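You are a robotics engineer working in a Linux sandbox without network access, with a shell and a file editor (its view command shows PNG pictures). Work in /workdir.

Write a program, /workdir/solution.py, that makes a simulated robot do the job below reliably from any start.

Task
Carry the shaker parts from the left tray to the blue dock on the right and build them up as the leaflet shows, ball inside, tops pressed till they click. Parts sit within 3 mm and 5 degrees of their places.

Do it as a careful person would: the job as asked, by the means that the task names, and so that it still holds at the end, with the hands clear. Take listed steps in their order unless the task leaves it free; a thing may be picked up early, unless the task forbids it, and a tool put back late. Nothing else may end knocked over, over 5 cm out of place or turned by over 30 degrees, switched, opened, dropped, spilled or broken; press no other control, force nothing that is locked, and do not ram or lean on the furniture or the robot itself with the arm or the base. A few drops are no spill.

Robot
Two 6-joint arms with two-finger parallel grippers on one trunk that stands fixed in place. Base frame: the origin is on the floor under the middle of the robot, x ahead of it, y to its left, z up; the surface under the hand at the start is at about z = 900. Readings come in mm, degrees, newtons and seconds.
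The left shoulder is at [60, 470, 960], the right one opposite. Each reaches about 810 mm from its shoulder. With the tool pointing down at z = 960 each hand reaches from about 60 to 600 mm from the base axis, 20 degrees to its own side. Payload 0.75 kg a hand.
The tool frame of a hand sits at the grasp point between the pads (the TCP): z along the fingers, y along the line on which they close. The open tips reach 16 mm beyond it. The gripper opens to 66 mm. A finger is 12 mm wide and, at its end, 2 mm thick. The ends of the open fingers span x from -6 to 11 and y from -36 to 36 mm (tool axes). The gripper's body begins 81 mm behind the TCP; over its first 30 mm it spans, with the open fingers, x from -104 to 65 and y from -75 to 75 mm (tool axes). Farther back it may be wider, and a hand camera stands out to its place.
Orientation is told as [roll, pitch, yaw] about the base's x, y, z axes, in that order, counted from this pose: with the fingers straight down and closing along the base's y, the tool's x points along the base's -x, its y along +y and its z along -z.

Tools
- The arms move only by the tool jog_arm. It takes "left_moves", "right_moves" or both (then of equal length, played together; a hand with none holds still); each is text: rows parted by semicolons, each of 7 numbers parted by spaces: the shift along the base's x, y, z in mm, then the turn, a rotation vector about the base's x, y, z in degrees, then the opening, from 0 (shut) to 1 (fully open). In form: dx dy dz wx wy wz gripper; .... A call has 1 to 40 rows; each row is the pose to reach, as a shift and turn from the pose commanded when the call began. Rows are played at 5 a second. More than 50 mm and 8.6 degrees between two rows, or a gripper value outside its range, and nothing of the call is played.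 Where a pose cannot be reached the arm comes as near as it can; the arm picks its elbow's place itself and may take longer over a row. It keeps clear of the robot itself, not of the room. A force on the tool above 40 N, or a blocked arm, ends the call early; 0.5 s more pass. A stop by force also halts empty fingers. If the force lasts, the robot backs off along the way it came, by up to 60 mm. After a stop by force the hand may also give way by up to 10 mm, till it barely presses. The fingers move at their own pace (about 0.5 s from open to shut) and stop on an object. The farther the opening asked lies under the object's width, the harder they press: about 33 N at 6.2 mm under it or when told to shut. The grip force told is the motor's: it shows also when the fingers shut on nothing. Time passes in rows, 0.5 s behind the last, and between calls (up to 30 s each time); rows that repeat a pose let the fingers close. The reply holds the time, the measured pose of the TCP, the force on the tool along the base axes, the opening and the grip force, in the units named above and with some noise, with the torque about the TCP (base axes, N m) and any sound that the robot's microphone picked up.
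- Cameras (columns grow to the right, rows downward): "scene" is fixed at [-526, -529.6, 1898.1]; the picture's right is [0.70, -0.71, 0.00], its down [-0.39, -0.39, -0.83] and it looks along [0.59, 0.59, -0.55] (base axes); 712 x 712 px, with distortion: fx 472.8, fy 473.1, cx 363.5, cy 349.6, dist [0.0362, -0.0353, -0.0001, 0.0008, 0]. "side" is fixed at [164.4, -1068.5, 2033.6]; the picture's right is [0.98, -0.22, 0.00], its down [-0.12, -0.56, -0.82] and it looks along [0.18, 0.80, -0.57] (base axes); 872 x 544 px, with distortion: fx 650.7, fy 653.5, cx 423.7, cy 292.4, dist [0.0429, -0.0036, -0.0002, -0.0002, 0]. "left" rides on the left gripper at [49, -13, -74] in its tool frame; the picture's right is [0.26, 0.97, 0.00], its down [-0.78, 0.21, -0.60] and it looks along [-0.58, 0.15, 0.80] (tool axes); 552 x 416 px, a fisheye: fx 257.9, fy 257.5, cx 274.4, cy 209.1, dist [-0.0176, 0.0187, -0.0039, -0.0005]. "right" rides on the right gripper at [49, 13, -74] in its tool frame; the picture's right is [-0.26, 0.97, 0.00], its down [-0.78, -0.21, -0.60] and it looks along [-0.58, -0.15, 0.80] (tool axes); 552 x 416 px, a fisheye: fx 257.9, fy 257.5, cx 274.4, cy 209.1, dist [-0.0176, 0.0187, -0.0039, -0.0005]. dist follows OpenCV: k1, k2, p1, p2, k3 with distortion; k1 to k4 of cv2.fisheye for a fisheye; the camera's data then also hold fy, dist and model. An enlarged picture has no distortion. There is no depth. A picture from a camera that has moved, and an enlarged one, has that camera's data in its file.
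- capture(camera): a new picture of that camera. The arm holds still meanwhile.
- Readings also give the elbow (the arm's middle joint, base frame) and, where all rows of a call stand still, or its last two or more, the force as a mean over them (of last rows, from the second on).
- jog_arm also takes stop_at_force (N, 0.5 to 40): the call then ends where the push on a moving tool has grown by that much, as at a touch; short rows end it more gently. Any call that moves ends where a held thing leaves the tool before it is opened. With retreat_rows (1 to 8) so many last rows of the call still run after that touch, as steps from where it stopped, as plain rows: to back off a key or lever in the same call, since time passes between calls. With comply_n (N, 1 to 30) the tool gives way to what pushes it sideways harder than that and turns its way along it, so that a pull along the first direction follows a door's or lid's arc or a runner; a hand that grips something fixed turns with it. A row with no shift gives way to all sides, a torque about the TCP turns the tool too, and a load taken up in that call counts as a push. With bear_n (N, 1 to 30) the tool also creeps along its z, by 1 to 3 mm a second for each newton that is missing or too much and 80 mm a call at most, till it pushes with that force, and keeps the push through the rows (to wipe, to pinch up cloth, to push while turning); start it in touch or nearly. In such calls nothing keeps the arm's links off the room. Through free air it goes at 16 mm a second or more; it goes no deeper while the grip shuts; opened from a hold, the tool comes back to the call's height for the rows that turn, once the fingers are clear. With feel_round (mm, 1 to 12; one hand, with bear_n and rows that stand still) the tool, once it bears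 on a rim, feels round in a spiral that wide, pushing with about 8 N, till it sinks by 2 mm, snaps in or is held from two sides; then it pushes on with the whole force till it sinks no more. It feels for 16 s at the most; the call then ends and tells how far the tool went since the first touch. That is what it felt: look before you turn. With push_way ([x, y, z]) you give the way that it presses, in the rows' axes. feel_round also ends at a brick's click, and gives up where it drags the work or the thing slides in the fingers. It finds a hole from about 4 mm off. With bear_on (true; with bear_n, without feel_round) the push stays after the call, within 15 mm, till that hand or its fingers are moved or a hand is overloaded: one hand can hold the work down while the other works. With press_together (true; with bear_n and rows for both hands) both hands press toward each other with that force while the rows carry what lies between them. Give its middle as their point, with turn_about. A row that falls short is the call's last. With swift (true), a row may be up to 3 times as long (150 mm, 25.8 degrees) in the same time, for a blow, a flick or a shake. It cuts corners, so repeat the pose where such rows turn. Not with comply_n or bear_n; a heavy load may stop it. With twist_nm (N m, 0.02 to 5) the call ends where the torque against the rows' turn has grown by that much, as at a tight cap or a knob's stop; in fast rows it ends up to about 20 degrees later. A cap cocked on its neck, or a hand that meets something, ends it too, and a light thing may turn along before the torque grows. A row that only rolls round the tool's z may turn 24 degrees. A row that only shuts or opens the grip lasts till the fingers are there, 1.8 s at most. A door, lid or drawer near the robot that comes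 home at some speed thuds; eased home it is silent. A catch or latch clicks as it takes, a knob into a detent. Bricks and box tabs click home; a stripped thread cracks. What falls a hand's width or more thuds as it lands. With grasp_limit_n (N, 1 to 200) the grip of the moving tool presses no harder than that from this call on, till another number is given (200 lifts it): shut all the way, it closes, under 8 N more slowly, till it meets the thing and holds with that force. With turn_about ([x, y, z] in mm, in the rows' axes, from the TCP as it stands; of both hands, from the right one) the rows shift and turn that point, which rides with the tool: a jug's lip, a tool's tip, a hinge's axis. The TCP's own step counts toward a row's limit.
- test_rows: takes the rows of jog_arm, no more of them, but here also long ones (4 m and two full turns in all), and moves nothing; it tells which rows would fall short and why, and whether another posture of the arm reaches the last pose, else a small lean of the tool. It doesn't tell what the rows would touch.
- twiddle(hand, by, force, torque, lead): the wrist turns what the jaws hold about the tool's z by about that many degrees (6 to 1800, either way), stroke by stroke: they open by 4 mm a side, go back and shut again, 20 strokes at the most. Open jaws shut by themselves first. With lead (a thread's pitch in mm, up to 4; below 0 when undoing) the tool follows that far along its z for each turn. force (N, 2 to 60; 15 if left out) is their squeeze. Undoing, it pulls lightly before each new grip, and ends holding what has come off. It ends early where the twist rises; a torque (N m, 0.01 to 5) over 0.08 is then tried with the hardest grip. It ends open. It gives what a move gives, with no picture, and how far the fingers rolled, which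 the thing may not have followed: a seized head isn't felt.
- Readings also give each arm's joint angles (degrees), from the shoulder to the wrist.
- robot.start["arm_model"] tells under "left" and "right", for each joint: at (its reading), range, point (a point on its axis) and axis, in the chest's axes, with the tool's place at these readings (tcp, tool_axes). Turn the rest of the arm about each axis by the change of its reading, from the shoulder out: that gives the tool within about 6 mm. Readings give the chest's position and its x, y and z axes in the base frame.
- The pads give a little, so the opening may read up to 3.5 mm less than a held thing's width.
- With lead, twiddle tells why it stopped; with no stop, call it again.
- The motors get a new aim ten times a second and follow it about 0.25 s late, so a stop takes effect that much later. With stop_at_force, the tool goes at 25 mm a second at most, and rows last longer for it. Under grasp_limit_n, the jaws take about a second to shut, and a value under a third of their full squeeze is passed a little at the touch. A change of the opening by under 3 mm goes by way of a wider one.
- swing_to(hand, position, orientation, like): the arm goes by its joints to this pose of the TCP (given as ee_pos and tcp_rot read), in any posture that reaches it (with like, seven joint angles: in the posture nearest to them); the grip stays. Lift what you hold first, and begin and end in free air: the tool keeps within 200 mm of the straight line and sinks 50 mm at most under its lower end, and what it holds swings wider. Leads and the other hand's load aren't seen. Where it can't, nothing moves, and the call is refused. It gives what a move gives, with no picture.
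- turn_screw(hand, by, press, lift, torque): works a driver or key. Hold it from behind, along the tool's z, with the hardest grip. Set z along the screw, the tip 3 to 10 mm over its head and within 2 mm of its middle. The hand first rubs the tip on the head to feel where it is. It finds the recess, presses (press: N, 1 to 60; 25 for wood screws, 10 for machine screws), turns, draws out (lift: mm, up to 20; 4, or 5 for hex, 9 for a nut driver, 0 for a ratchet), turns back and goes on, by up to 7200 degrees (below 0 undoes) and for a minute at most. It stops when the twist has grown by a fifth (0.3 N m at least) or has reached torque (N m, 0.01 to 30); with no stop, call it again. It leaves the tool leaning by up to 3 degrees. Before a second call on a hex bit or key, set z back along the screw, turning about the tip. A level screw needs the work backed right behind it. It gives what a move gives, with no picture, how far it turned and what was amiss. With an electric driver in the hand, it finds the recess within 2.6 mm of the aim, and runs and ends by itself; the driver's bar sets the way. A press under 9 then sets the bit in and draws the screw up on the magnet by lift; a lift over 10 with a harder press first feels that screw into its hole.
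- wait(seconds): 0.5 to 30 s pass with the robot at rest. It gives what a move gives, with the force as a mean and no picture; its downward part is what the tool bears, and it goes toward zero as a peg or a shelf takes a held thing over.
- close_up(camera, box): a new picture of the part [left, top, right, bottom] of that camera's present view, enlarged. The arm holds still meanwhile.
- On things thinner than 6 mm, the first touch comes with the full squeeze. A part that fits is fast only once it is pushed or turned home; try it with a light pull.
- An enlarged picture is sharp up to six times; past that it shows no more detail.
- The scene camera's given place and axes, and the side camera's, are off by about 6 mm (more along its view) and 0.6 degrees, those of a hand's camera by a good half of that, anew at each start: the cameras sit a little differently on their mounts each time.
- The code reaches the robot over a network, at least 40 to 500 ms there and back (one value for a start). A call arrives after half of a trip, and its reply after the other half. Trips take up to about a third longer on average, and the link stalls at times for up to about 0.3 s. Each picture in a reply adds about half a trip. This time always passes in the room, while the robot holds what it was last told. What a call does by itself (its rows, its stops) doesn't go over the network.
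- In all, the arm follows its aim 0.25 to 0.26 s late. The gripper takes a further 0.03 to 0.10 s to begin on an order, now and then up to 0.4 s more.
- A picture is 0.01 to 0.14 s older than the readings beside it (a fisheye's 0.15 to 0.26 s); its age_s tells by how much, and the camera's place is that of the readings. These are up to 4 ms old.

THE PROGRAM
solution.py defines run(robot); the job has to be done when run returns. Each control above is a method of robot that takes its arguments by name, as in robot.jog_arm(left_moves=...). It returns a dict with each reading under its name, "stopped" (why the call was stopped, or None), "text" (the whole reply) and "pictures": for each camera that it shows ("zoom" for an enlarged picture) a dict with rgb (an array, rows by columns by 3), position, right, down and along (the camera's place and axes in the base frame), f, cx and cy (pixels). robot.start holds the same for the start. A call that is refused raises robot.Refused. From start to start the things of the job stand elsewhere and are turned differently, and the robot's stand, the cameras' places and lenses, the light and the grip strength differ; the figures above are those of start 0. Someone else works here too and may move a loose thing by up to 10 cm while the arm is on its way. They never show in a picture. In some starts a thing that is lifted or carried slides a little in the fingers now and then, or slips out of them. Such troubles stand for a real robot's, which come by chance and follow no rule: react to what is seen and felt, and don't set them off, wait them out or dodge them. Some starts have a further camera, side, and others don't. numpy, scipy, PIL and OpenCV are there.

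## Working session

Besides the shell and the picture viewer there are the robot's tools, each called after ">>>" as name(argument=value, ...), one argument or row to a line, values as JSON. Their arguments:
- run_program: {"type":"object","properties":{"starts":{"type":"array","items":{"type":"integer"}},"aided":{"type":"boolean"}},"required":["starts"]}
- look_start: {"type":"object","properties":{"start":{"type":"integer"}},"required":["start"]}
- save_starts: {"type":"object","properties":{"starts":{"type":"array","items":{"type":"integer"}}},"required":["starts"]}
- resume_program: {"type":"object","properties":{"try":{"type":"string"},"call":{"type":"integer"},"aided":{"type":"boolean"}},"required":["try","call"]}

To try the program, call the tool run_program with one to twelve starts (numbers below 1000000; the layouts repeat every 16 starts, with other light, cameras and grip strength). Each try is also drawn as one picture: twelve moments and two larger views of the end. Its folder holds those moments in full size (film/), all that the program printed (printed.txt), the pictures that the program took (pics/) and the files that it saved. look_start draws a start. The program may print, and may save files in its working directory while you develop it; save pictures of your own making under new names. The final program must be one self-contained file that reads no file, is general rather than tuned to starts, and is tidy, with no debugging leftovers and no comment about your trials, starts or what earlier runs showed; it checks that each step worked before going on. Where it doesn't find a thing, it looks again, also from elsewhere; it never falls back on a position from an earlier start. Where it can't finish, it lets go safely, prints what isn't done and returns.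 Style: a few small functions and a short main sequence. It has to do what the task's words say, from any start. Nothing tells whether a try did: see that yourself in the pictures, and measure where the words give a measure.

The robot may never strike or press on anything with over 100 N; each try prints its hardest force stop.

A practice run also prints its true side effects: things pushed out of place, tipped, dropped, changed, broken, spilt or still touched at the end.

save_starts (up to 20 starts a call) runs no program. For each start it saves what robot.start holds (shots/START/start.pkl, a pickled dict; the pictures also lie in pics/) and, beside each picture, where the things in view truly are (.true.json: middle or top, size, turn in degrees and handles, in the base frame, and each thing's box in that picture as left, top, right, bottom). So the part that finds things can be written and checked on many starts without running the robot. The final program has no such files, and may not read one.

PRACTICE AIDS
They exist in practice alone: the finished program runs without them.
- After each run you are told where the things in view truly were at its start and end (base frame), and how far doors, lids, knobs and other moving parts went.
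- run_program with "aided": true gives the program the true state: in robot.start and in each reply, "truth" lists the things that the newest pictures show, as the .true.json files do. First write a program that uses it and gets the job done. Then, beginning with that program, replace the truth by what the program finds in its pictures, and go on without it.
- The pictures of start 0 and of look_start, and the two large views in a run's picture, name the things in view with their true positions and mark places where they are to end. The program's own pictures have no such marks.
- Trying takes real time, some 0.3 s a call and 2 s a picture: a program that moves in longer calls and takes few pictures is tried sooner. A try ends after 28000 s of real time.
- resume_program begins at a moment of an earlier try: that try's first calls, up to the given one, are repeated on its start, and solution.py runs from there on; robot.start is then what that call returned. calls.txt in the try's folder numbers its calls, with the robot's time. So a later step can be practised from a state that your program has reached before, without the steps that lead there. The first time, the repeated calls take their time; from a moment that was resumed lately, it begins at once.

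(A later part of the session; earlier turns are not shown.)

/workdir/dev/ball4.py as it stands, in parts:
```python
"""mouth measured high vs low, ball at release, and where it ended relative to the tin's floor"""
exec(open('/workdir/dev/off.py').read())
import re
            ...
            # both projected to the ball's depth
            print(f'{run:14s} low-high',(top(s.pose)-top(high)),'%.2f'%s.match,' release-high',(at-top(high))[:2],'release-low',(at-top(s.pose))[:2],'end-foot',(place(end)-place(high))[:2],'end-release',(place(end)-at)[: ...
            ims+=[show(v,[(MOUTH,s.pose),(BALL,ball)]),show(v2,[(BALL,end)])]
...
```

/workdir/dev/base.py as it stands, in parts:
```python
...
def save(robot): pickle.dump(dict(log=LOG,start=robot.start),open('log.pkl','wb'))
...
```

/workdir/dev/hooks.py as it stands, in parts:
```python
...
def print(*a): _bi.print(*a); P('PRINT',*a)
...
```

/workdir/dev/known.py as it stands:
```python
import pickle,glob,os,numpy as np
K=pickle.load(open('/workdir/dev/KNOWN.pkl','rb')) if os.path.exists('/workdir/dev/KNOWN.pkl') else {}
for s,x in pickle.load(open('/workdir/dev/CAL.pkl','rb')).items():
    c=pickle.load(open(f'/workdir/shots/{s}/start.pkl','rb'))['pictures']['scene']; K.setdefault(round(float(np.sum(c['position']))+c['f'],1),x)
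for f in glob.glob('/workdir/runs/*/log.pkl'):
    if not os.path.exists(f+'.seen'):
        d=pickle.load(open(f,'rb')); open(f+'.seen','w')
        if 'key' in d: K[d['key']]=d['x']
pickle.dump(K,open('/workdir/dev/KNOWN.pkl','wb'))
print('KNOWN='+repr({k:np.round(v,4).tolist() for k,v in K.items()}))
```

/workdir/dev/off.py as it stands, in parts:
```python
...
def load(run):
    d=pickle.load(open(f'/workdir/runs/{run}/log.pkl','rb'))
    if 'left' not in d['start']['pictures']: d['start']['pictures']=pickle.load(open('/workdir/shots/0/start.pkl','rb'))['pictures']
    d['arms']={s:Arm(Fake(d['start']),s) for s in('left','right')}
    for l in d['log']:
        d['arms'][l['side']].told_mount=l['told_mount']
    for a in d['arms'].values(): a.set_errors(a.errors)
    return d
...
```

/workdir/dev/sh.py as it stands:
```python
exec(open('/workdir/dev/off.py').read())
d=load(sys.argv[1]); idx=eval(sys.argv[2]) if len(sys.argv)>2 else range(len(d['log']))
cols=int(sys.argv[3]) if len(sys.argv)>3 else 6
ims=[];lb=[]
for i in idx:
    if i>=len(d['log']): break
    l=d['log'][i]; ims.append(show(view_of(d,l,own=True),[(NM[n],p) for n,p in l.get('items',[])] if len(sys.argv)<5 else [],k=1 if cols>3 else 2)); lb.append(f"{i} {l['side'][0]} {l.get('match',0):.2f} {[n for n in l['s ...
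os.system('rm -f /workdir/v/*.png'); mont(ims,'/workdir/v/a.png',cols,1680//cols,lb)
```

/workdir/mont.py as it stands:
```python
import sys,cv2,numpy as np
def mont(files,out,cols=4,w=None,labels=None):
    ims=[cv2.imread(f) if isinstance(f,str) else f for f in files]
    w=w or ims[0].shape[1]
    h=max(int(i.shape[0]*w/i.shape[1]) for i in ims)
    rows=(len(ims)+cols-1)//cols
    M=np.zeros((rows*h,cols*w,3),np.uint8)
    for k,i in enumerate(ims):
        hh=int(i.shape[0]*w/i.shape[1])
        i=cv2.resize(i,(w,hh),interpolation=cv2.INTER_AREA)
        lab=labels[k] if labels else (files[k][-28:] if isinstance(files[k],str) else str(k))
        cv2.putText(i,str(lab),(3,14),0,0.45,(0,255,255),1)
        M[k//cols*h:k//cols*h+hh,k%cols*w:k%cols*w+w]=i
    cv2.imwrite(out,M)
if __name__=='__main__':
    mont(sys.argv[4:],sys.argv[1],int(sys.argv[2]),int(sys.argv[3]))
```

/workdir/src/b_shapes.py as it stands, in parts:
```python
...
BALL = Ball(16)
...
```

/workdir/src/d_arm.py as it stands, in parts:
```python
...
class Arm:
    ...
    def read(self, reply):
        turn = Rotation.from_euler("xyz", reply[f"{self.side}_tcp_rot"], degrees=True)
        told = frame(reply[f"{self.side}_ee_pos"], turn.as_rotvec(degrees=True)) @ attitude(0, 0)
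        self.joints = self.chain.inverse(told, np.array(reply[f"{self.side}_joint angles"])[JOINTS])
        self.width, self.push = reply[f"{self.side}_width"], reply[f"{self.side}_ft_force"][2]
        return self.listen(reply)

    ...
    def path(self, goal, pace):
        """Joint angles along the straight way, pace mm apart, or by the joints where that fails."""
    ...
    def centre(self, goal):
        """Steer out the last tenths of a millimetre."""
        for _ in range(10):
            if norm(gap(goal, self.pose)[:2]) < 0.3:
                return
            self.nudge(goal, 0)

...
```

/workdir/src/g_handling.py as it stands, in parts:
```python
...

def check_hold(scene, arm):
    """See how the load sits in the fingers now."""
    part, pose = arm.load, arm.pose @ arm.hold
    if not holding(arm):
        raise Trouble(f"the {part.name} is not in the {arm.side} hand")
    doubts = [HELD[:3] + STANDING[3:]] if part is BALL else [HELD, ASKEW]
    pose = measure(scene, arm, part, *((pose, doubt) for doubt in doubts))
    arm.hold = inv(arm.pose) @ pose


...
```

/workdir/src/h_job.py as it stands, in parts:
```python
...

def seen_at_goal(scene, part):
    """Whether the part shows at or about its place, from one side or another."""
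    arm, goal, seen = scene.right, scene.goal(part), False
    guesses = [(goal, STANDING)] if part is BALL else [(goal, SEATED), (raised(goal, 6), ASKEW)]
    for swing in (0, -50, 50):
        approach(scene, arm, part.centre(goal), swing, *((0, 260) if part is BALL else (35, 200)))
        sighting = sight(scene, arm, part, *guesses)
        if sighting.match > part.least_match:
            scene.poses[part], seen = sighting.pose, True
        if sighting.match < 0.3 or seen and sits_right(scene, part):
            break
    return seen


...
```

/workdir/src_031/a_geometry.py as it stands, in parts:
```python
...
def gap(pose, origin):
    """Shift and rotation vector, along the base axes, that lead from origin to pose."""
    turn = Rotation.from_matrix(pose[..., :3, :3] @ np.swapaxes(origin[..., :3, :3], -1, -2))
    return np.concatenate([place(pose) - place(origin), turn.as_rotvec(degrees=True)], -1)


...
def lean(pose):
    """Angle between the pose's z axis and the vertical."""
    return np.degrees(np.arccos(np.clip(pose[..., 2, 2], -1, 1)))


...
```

```bash
cd /workdir && grep -h DROP runs/02[89]*/out.txt | sort -k3,3 -s | sed -E 's/ +/ /g; s/w [0-9.]+ //' | cut -c1-150; python dev/sh.py 033_start4807 "[70,71,72]" 3
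```

```text
[112] DROP 0 hold [ 4.59 -0.16 13.55] hand [-0.25 0.11 -0.13] ball [ -0.16 2.37 -81.87] 0.54 true [ 0. 0. -80.] 3 y axis [-0.64 0.77]
[278] DROP 0 hold [ 3.43 -0.16 9.78] hand [-0.37 -0.33 -1.51] ball [ -0.03 0.1 -79.91] 0.97 true [ 0. 0. -79.] 2 y axis [-0.64 0.77]
[437] DROP 0 hold [ 4.88 -0.17 11.42] hand [ 0.14 -0.04 0.01] ball [ 1.25 0.53 -81.16] 0.50 true [ 0. 0. -78.] 2 y axis [-0.64 0.77]
[602] DROP 0 hold [ 4.37 -0.18 12.63] hand [-0.22 -0.02 -0.59] ball [ -0.09 0.16 -80.38] 0.96 true [ 0. 0. -81.] 3 y axis [-0.64 0.77]
[755] DROP 0 hold [ 2.66 -0.31 10.71] hand [ 0.78 0.28 -0.59] ball [ 2.09 0.41 -82.95] 0.51 true [ 0. 1. -82.] 6 y axis [-0.64 0.77]
[105] DROP 0 hold [ 4.41 0.13 13.66] hand [-0.26 -0.15 -0.86] ball [ 0.2 -0.19 -79.34] 0.99 true [ 0. 0. -79.] 1 y axis [-0.64 0.77]
[240] DROP 0 hold [ 4.43 -0.03 12.6 ] hand [-0.33 -0.79 -1.58] ball [ -0.84 -0.69 -78.91] 0.91 true [ -1. -1. -79.] 2 y axis [-0.64 0.77]
[386] DROP 0 hold [ 3.11 0.12 11.75] hand [-0.19 -1.47 -0.77] ball [ 0.95 -0.06 -77.88] 0.89 true [ 1. 0. -78.] 3 y axis [-0.65 0.76]
[521] DROP 0 hold [ 3.11 -0.01 13.66] hand [-0.21 -0.38 0.34] ball [ -0.45 0.31 -79.88] 0.92 true [ 0. 0. -81.] 2 y axis [-0.64 0.77]
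[662] DROP 0 hold [ 3.93 -0.05 13.07] hand [-0.65 -0.38 0.62] ball [ -0.36 0.19 -78.12] 0.94 true [ -1. 0. -78.] 4 y axis [-0.65 0.76]
[154] DROP 1 hold [ 4.37 -0.15 12.3 ] hand [-0.01 -0.23 -0.06] ball [ 1.68 0.99 -80.83] 0.60 true [ 0. 0. -75.] 3 y axis [-0.64 0.77]
[313] DROP 1 hold [ 4.04 -0.15 11.5 ] hand [ 0.28 -0.2 0.06] ball [ 3.52 1.25 -81.03] 0.51 true [ 0. 0. -68.] 2 y axis [-0.64 0.77]
[477] DROP 1 hold [ 3.29 -0.15 9.53] hand [ 0.01 0.18 -0.39] ball [ 1.14 0.29 -81.58] 0.53 true [ 0. 0. -77.] 3 y axis [-0.64 0.77]
[638] DROP 1 hold [ 2.63 -0.16 11.85] hand [ 0.43 0.7 -0.28] ball [ -0.47 1.36 -80.75] 0.51 true [ 0. 0. -70.] 3 y axis [-0.64 0.77]
[799] DROP 1 hold [ 3.52 -0.17 10.56] hand [-0.05 -0.05 -0.08] ball [ 1.8 1.13 -80.72] 0.53 true [ 0. 0. -71.] 7 y axis [-0.64 0.77]
[134] DROP 1 hold [ 3.5 -0.03 12.37] hand [-0.7 -0.36 -0.45] ball [ 1.15 0.72 -80.3 ] 0.47 true [ 0. 0. -81.] 0 y axis [-0.64 0.77]
[270] DROP 1 hold [ 4.52 -0.04 14.44] hand [-1.38 -0.89 0.22] ball [ 1.17 0.87 -78.51] 0.56 true [ 0. 0. -79.] 2 y axis [-0.64 0.76]
[420] DROP 1 hold [ 4.8 0.01 13.82] hand [-0.44 -0.08 -1.48] ball [ -0.5 0.17 -79.76] 0.95 true [ 0. 0. -79.] 3 y axis [-0.64 0.77]
[549] DROP 1 hold [ 4.33 -0.05 11.33] hand [-0.5 -0.2 -0.39] ball [ 1.02 1.03 -82.03] 0.54 true [ 0. 0. -76.] 3 y axis [-0.64 0.77]
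[692] DROP 1 hold [1.63 0. 8.69] hand [-1.35 -1.13 0.31] ball [ 0.61 -0.16 -82.27] 0.70 true [ -1. -1. -76.] 4 y axis [-0.64 0.77]
[199] DROP 2 hold [ 4.86 -0.15 13.74] hand [ 0.02 -0.33 1.03] ball [ 1.95 0.75 -82.05] 0.56 true [ -1. 0. -81.] 2 y axis [-0.64 0.77]
[358] DROP 2 hold [ 2.24 -0.16 10.42] hand [-0.52 -0.18 -1.91] ball [ 1.19 0.77 -80.29] 0.48 true [ 0. 0. -71.] 2 y axis [-0.64 0.77]
[524] DROP 2 hold [ 2.48 -0.2 12.69] hand [ 0.2 -0.16 0.74] ball [ 3.06 1.23 -81.54] 0.55 true [ 0. 0. -75.] 3 y axis [-0.64 0.77]
[680] DROP 2 hold [ 3.07 -0.2 11.33] hand [0.05 0.05 0.83] ball [ 2.26 0.37 -80.72] 0.48 true [ 0. 0. -77.] 4 y axis [-0.64 0.77]
[841] DROP 2 hold [ 1.68 -0.22 7.85] hand [ 0.34 -0.44 -0.3 ] ball [ 0.2 -0.32 -82.59] 0.98 true [ 0. 0. -82.] 7 y axis [-0.64 0.76]
[179] DROP 2 hold [ 4.83 -0.02 13.96] hand [-0.83 -0.75 0.49] ball [ -0.14 0.17 -79.26] 0.65 true [ 0. 0. -75.] 2 y axis [-0.65 0.76]
[315] DROP 2 hold [ 4.27 -0.01 11.95] hand [-1.24 -0.03 -0.94] ball [ 0.23 0.23 -80.23] 0.51 true [ -1. 0. -74.] 2 y axis [-0.64 0.77]
[453] DROP 2 hold [ 3.27 -0.02 11.73] hand [-0.43 -0.44 -1.12] ball [ 1.84 2.17 -82.52] 0.53 true [ 0. 0. -77.] 1 y axis [-0.65 0.76]
[601] DROP 2 hold [ 3.63 -0.02 12.32] hand [-0.49 -1.66 -0.62] ball [ -0.36 -0.91 -80.32] 0.91 true [ -1. 0. -78.] 3 y axis [-0.65 0.76]
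[725] DROP 2 hold [ 5.16 -0.01 12.69] hand [-0.66 -0.1 0.01] ball [ 0.73 0.65 -80.32] 0.52 true [ 0. 0. -77.] 5 y axis [-0.64 0.77]
[244] DROP 3 hold [ 4.19 -0.14 12.15] hand [-0.17 -0.6 -1.27] ball [ -0.24 -0.18 -80.69] 0.98 true [ 0. 0. -80.] 2 y axis [-0.64 0.77]
[404] DROP 3 hold [ 3.74 -0.16 11.87] hand [ 0.04 -0.28 0.65] ball [ -0.11 -0.09 -80.16] 0.93 true [ 0. 0. -80.] 2 y axis [-0.64 0.77]
[567] DROP 3 hold [ 1.41 -0.22 9.23] hand [-0.49 -0.37 -1.22] ball [ -0.64 -0.26 -82.41] 0.97 true [ 0. 0. -83.] 4 y axis [-0.64 0.77]
[722] DROP 3 hold [ 2.77 -0.15 11.05] hand [-0.47 -0.67 0.93] ball [ -0.42 -0.49 -81.17] 0.97 true [ 0. 0. -81.] 5 y axis [-0.64 0.77]
[877] DROP 3 hold [ 3.11 -0.17 11.16] hand [0.14 0.12 0.73] ball [ -0.12 -0.15 -80.33] 0.99 true [ 0. 0. -80.] 7 y axis [-0.64 0.77]
[210] DROP 3 hold [ 3.49 0.09 11.79] hand [-0.68 -0.81 -2.29] ball [ -0.75 -0.68 -83.28] 0.95 true [ -1. -1. -84.] 2 y axis [-0.64 0.77]
[357] DROP 3 hold [ 4.79 -0.07 13.82] hand [-0.27 -0.05 0.83] ball [ -0.12 0.59 -80.01] 0.96 true [ 0. 0. -81.] 3 y axis [-0.65 0.76]
[492] DROP 3 hold [ 3.68 0.07 11.81] hand [-0.48 -1.17 -2.4 ] ball [ -0.53 -0.93 -79.99] 0.93 true [ -1. -1. -80.] 1 y axis [-0.64 0.77]
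[631] DROP 3 hold [ 4.32 -0.01 13.37] hand [-1.02 -0.58 0.81] ball [ -0.9 -0.12 -79.7 ] 0.97 true [ 0. 0. -81.] 4 y axis [-0.64 0.77]
[766] DROP 3 hold [ 2.34 0.02 12.1 ] hand [-0.36 -0.07 -2.8 ] ball [ -0.7 -0.01 -82.82] 0.94 true [ 0. 0. -84.] 5 y axis [-0.64 0.77]
```

View /workdir/v/a.png

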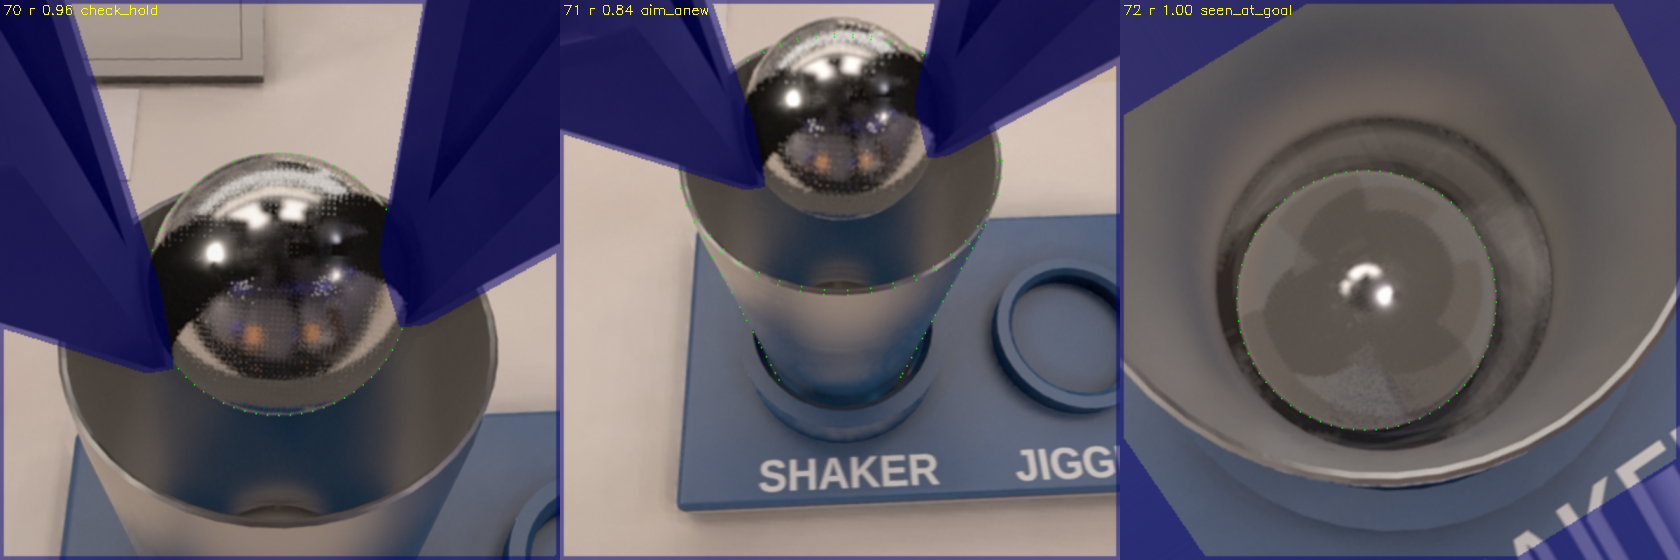

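```bash
cd /workdir && python - <<'E'
from PIL import Image
im=Image.open('runs/033_start4807/film.png'); print(im.size)
w,h=im.size; im.crop((0,int(h*0.55),w,h)).save('v/b.png')
E
ls start0/pics; python -c "
import json,glob
f=sorted(glob.glob('/workdir/shots/0/pics/*.true.json'))[0]; d=json.load(open(f)); print({k:(v if k!='things' else v[:2]) for k,v in d.items()})"
```

```text
(1280, 1000)
000_left.json
000_left.png
000_right.json
000_right.png
000_scene.json
000_scene.png
000_side.json
000_side.png
{'time_s': 0.0, 'things': [{'name': 'shaker tin', 'centre': [351.0, 403.0, 957.0], 'size': [57.0, 57.0, 105.0], 'yaw': -86.0, 'tilt': 0, 'foot_top_z': [904.0, 1009.0], 'box': [294, 92, 375, 182]}, {'name': 'chilling ball', 'centre': [452.0, 402.0, 920.0], 'size': [32.0, 32.0, 32.0], 'yaw': -67.0, 'tilt': 0, 'foot_top_z': [904.0, 936.0], 'box': [277, 177, 302, 203]}]}
```

View /workdir/start0/pics/000_side.png

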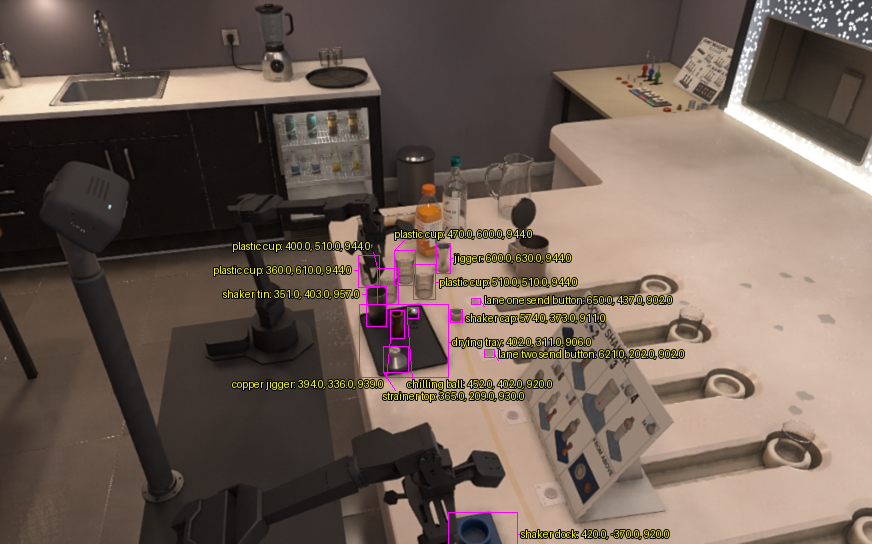

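```bash
cd /workdir && cat > dev/ball6.py <<'E'
"""ball in the hand just before the drop and on the floor after it"""
exec(open('/workdir/dev/off.py').read())
import re
for run in sorted(os.listdir('runs')):
    if not re.match(sys.argv[1],run) or not os.path.exists(f'runs/{run}/log.pkl'): continue
    d=pickle.load(open(f'runs/{run}/log.pkl','rb')); before=None
    for l in d['log']:
        b=[t for t in l['truth'] or [] if t['name']=='chilling ball']
        if not b or not l.get('items') or l['items'][0][0]!='ball': continue
        if 'check_hold' in l['stack']: before=b[0],l
        elif 'seen_at_goal' in l['stack'] and before:
            g=[p for p in d['plays'] if p['call']>before[1]['call']]; k=[i for i,p in enumerate(g) if p['stack'][0]=='grip'][0]
            hold=inv(before[1]['pose'])@before[1]['items'][0][1]
            move=BALL.centre(g[k-1]['pose']@hold)-BALL.centre(before[1]['pose']@hold)
            print(f'{run:14s}','fall',(np.subtract(b[0]['centre'],before[0]['centre'])-move).round(1),'tilt',before[0]['tilt'],b[0]['tilt'],'hand',gap(g[k]['pose'],g[k-1]['pose'])[:3].round(1),'hold',BALL.centre(hold).round(1),'tool tilt %.0f side %.1f'%(180-lean(g[k]['pose']),np.degrees(g[k]['pose'][2,1])),'y',g[k]['pose'][:2,1].round(1),'w',g[k-1]['width'],g[k]['width']); break
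E
python dev/ball6.py '0(2[04678]|3[0-3])' | sed -E 's/ +/ /g'
```

```text
020_start10 fall [ 1.4 -1.5 -81.8] tilt 1 8 hand [ 0. -0.1 -0.5] hold [ 2.5 -0.2 13.5] tool tilt 6 side 0.1 y [-0. 1.] w 30.2 35.4
020_start11 fall [ 0.2 0.3 -79.9] tilt 1 0 hand [ 0.3 0. -0.6] hold [ 3.3 0. 13.3] tool tilt 0 side -0.4 y [-0.5 0.9] w 30.6 36.1
020_start12 fall [ -0.2 -0.2 -82.5] tilt 1 1 hand [ 0.2 0.1 -1.6] hold [ 1.7 -0. 12.4] tool tilt 1 side -0.4 y [-0.3 0.9] w 30.7 35.6
020_start14 fall [ 0.6 1.2 -81.1] tilt 149 148 hand [ 0.2 1.2 -1.1] hold [ 4.6 0. 12.1] tool tilt 15 side -0.4 y [-0.3 0.9] w 30.3 35.3
020_start15 fall [ -0.8 2.1 -83.2] tilt 1 10 hand [-0. -0.8 -2.9] hold [ 3.2 -0.8 13.9] tool tilt 1 side -0.5 y [-0.2 1. ] w 30.1 37.0
020_start8 fall [ -0.2 -0. -83.5] tilt 2 2 hand [ 0.3 -0.3 -2.1] hold [ 4.3 -0. 14.3] tool tilt 0 side 0.1 y [-0.3 0.9] w 30.5 35.4
024_start320 fall [ -0.3 1.1 -83.8] tilt 1 1 hand [-0.3 0.8 -1.6] hold [ 3.5 0.1 10.4] tool tilt 10 side -0.6 y [-0.3 0.9] w 30.7 35.1
024_start321 fall [ -0.3 -0.4 -78.3] tilt 0 0 hand [ 0.1 0.1 -1.3] hold [ 4.2 0.2 14. ] tool tilt 10 side -0.1 y [-0.3 0.9] w 30.7 35.6
024_start322 fall [ -0.5 -0. -81.4] tilt 4 3 hand [-0.5 0.2 -0.4] hold [ 1. -0.2 13.5] tool tilt 1 side 0.3 y [-0.6 0.8] w 30.2 35.2
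024_start323 fall [ -0.4 1.2 -82.1] tilt 1 1 hand [ 0.1 0.5 -2.5] hold [ 2.5 -0.1 15.2] tool tilt 1 side -0.2 y [-0.2 1. ] w 30.1 35.9
024_start324 fall [ 0.6 1.7 -79.6] tilt 3 3 hand [ 0.2 0.7 -2. ] hold [ 5. -0. 13.5] tool tilt 15 side 0.4 y [-0.3 0.9] w 30.5 34.3
024_start325 fall [ 0.2 -0.2 -86.2] tilt 3 3 hand [ 0.3 -0.4 -0.9] hold [ 1.3 -0. 8.7] tool tilt 10 side 0.2 y [-0.3 0.9] w 30.2 35.9
024_start326 fall [ -0.3 -1.5 -85.9] tilt 1 1 hand [-0.4 -0. -2.3] hold [ 1.7 -0.3 9.1] tool tilt 0 side -0.0 y [-0.2 1. ] w 30.3 34.2
024_start327 fall [ 0.4 -0.3 -78. ] tilt 2 2 hand [ 0. 0.2 -1.5] hold [ 2.4 -0.3 16.4] tool tilt 10 side 0.0 y [-0.2 1. ] w 30.6 32.5
026_start328 fall [ 1.4 -1.6 -82.1] tilt 1 1 hand [ 0.2 0. -1.3] hold [ 3. 0.2 12.9] tool tilt 1 side 0.1 y [-0.3 0.9] w 30.6 37.7
027_start329 fall [ -0.7 -1. -79.8] tilt 0 1 hand [ 0.3 -0.6 -0.3] hold [ 4. 0.1 11.1] tool tilt 10 side 0.4 y [-0.3 0.9] w 30.4 34.9
027_start330 fall [ -0.4 1. -80.4] tilt 12 15 hand [ 0.2 -0.3 -0.9] hold [ 2.6 -0.6 15.3] tool tilt 5 side -0.5 y [0. 1.] w 30.2 36.1
027_start331 fall [ -1. -0.1 -78.6] tilt 1 2 hand [ 0.7 0.3 -1.2] hold [ 2.7 -0. 15.3] tool tilt 0 side -0.1 y [-0.5 0.9] w 30.1 35.9
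027_start332 fall [ 0.4 0.2 -83.2] tilt 2 1 hand [ 0.1 -0.4 -1.3] hold [ 1.5 -0.1 12.1] tool tilt 0 side 0.1 y [-0.3 0.9] w 30.5 35.4
027_start333 fall [ -0.2 -0.2 -77.3] tilt 96 96 hand [ 0.1 -0.2 -0.3] hold [ 5.9 0.1 13.9] tool tilt 10 side 0.4 y [-0.6 0.8] w 30.3 35.1
027_start334 fall [ -0. -0.1 -75.2] tilt 115 116 hand [ 0.5 -0. -1.5] hold [ 7. 0.1 18.1] tool tilt 20 side 0.2 y [-0.3 0.9] w 30.4 32.7
027_start335 fall [ 2.2 -1. -79.6] tilt 0 7 hand [ 0.6 0.9 -2.8] hold [ 2. -0.1 15.3] tool tilt 0 side -0.3 y [-0.2 1. ] w 30.3 34.2
028_start323 fall [ 0.2 -0.8 -84.1] tilt 1 1 hand [ 0.4 -0.5 -0.3] hold [-0.3 -0.3 10.6] tool tilt 1 side -0.3 y [-0.2 1. ] w 30.3 35.4
028_start332 fall [ 0.4 -0.2 -83.5] tilt 1 1 hand [-0.1 -0.2 -1. ] hold [ 1.1 -0.2 11.3] tool tilt 0 side -0.0 y [-0.3 0.9] w 30.3 35.2
030_start11 fall [ 128. 145.2 -256.1] tilt 2 2 hand [ 128. 146.3 -173.9] hold [2.5 0.1 9.6] tool tilt 1 side 0.0 y [-0.5 0.9] w 65.3 35.3
030_start330 fall [ 223.8 -2.4 -254.1] tilt 1 1 hand [ 223.9 -3.2 -177.6] hold [ 4.4 -0. 14.5] tool tilt 7 side 0.2 y [0. 1.] w 65.9 35.2
031_start4800 fall [ -0.9 0.7 -84.9] tilt 1 2 hand [-0.1 0.5 -0.4] hold [ 3.7 0.1 10.3] tool tilt 10 side 0.4 y [-0.3 0.9] w 30.3 38.3
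031_start4801 fall [ -0. -0.1 -81.2] tilt 0 0 hand [ 0.4 0.1 -0.1] hold [ 2.2 -0. 11.8] tool tilt 11 side -0.1 y [-0.3 0.9] w 30.4 35.1
031_start4802 fall [ -0.8 -0.5 -80.6] tilt 1 2 hand [ 0. -0.1 -0.1] hold [ 3.1 -0.3 12.8] tool tilt 0 side 0.2 y [-0.6 0.8] w 30.3 35.3
031_start4803 fall [ 0.2 -0.4 -80.3] tilt 1 1 hand [ 0.4 -0.5 -0.5] hold [ 2.6 -0.2 10.8] tool tilt 1 side -0.3 y [-0.2 1. ] w 30.6 35.3
031_start4804 fall [ 0.1 -1.1 -82.3] tilt 6 6 hand [ 0.4 -0.1 -0.3] hold [ 2.8 0. 10.8] tool tilt 15 side 0.1 y [-0.3 0.9] w 30.5 35.2
031_start4805 fall [ -0.2 0.3 -77.3] tilt 1 2 hand [-0. -0.1 0.1] hold [ 4.4 0. 13.8] tool tilt 11 side 0.3 y [-0.3 0.9] w 30.5 35.0
031_start4806 fall [ 0.5 -0. -81.6] tilt 0 0 hand [-0. 0.1 -0.1] hold [ 4.4 0.2 11.4] tool tilt 1 side 0.1 y [-0.2 1. ] w 30.4 34.9
031_start4807 fall [ -0.7 -0.3 -78.9] tilt 1 1 hand [-0.1 -0.3 -0.2] hold [ 5.5 -0.1 13.5] tool tilt 1 side -0.4 y [-0.2 1. ] w 30.6 35.1
031_start4812 fall [ 0.8 0.8 -80.6] tilt 2 2 hand [ 0.2 -0. -0.3] hold [ 4. -0.1 11. ] tool tilt 1 side 0.0 y [-0.4 0.9] w 30.3 36.6
031_start4815 fall [ -0.4 0.4 -83.5] tilt 1 0 hand [ 0.1 0.3 -0.7] hold [ 2.9 -0.1 9.7] tool tilt 0 side -0.3 y [-0.2 1. ] w 30.3 36.2
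032_start4801 fall [ -0.4 0.4 -80. ] tilt 1 1 hand [ 0.2 -0.3 0.1] hold [ 3.2 -0.1 11.8] tool tilt 10 side 0.1 y [-0.3 0.9] w 30.4 35.0
032_start4802 fall [ 0.3 -0.2 -79.5] tilt 0 1 hand [ 0.3 -0.3 0.2] hold [ 1.6 -0.3 12.7] tool tilt 1 side -0.5 y [-0.6 0.8] w 30.2 35.4
032_start4807 fall [ 0.4 0.1 -83.9] tilt 1 1 hand [ 0. -0.2 -1.7] hold [ 3.1 0.1 10.3] tool tilt 11 side 0.2 y [-0.2 1. ] w 30.5 35.4
033_start4807 fall [ -1.1 3.8 -83.7] tilt 4 14 hand [ 0.4 -0.1 -0.4] hold [ 2.8 0.1 10.6] tool tilt 11 side -0.3 y [-0.2 1. ] w 30.4 35.5
033_start4808 fall [ 0.1 -0.1 -73.2] tilt 1 1 hand [ 0.2 -0.1 -0.4] hold [ 4.5 0.2 19.3] tool tilt 0 side 0.0 y [-0.3 0.9] w 29.6 35.7
033_start4809 fall [ 0. -0.3 -80.3] tilt 1 0 hand [ 0.1 0.2 -0.1] hold [ 4. 0. 11.6] tool tilt 9 side -0.0 y [-0.3 0.9] w 30.3 35.5
033_start4810 fall [ 0.5 -1. -73.8] tilt 7 7 hand [ 0. -0.2 0.1] hold [ 4.4 -0.1 15.5] tool tilt 7 side -0.0 y [0. 1.] w 30.4 33.9
033_start4811 fall [ -0.4 0.6 -79.1] tilt 1 1 hand [0.8 0.5 0.3] hold [ 2.3 -0.3 13.5] tool tilt 2 side 0.3 y [-0.5 0.9] w 30.4 34.2
033_start4813 fall [ 1. 0.7 -84.6] tilt 98 99 hand [ 0.7 0.4 -0.4] hold [ 2. -0. 9.5] tool tilt 11 side 0.2 y [-0.6 0.8] w 30.8 35.6
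033_start4814 fall [ 0.6 0.2 -79.2] tilt 148 148 hand [ 0.5 -0. -0. ] hold [ 3.5 0.2 12.4] tool tilt 15 side -0.5 y [-0.4 0.9] w 30.6 35.0
033_start6400 fall [ 0.8 -0.8 -85.8] tilt 2 1 hand [ 0.2 -0.3 -0.5] hold [1.9 0. 8.6] tool tilt 10 side 0.0 y [-0.3 0.9] w 30.6 35.4
033_start6401 fall [ 0.7 -0.7 -83. ] tilt 2 3 hand [-0.2 -0.1 -0.5] hold [ 3.5 -0.1 11.1] tool tilt 10 side 0.3 y [-0.3 0.9] w 30.4 35.4
033_start6402 fall [ -1.2 -0.1 -77.8] tilt 1 2 hand [-0.3 0.4 0.3] hold [ 2.5 -0. 13.2] tool tilt 1 side -0.2 y [-0.6 0.8] w 30.3 35.5
033_start6403 fall [ -0.3 1. -78.3] tilt 2 2 hand [-0. -0.2 -0.1] hold [ 4.1 0.1 10.6] tool tilt 0 side -0.2 y [-0.2 1. ] w 30.4 34.5
033_start6404 fall [ -0.2 0.4 -77.2] tilt 1 1 hand [ 0.1 -0. -0.1] hold [ 6.2 0.1 13.3] tool tilt 15 side -0.1 y [-0.3 0.9] w 30.2 35.0
```

```bash
cd /workdir && ls && wc -l src/*.py && awk 'length>105' src/*.py && cat dev/build.sh
```

```text
dev
lay.py
mont.py
pics
runs
shots
solution.py
src
src_018
src_027
src_031
src_old
start0
v
   94 src/a_geometry.py
  170 src/b_shapes.py
  233 src/c_vision.py
  260 src/d_arm.py
   54 src/e_calibration.py
  258 src/f_scene.py
  148 src/g_handling.py
  208 src/h_job.py
 1425 total
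cd /workdir
case $1 in
 fast) (cat src/*.py dev/hooks.py; python dev/known.py; [ -n "$2" ] && cat $2) > solution.py;;
 full) cat src/*.py dev/hooks.py $2 > solution.py;;
 final) cat src/*.py > solution.py;;
esac
python -c "import solution"
```

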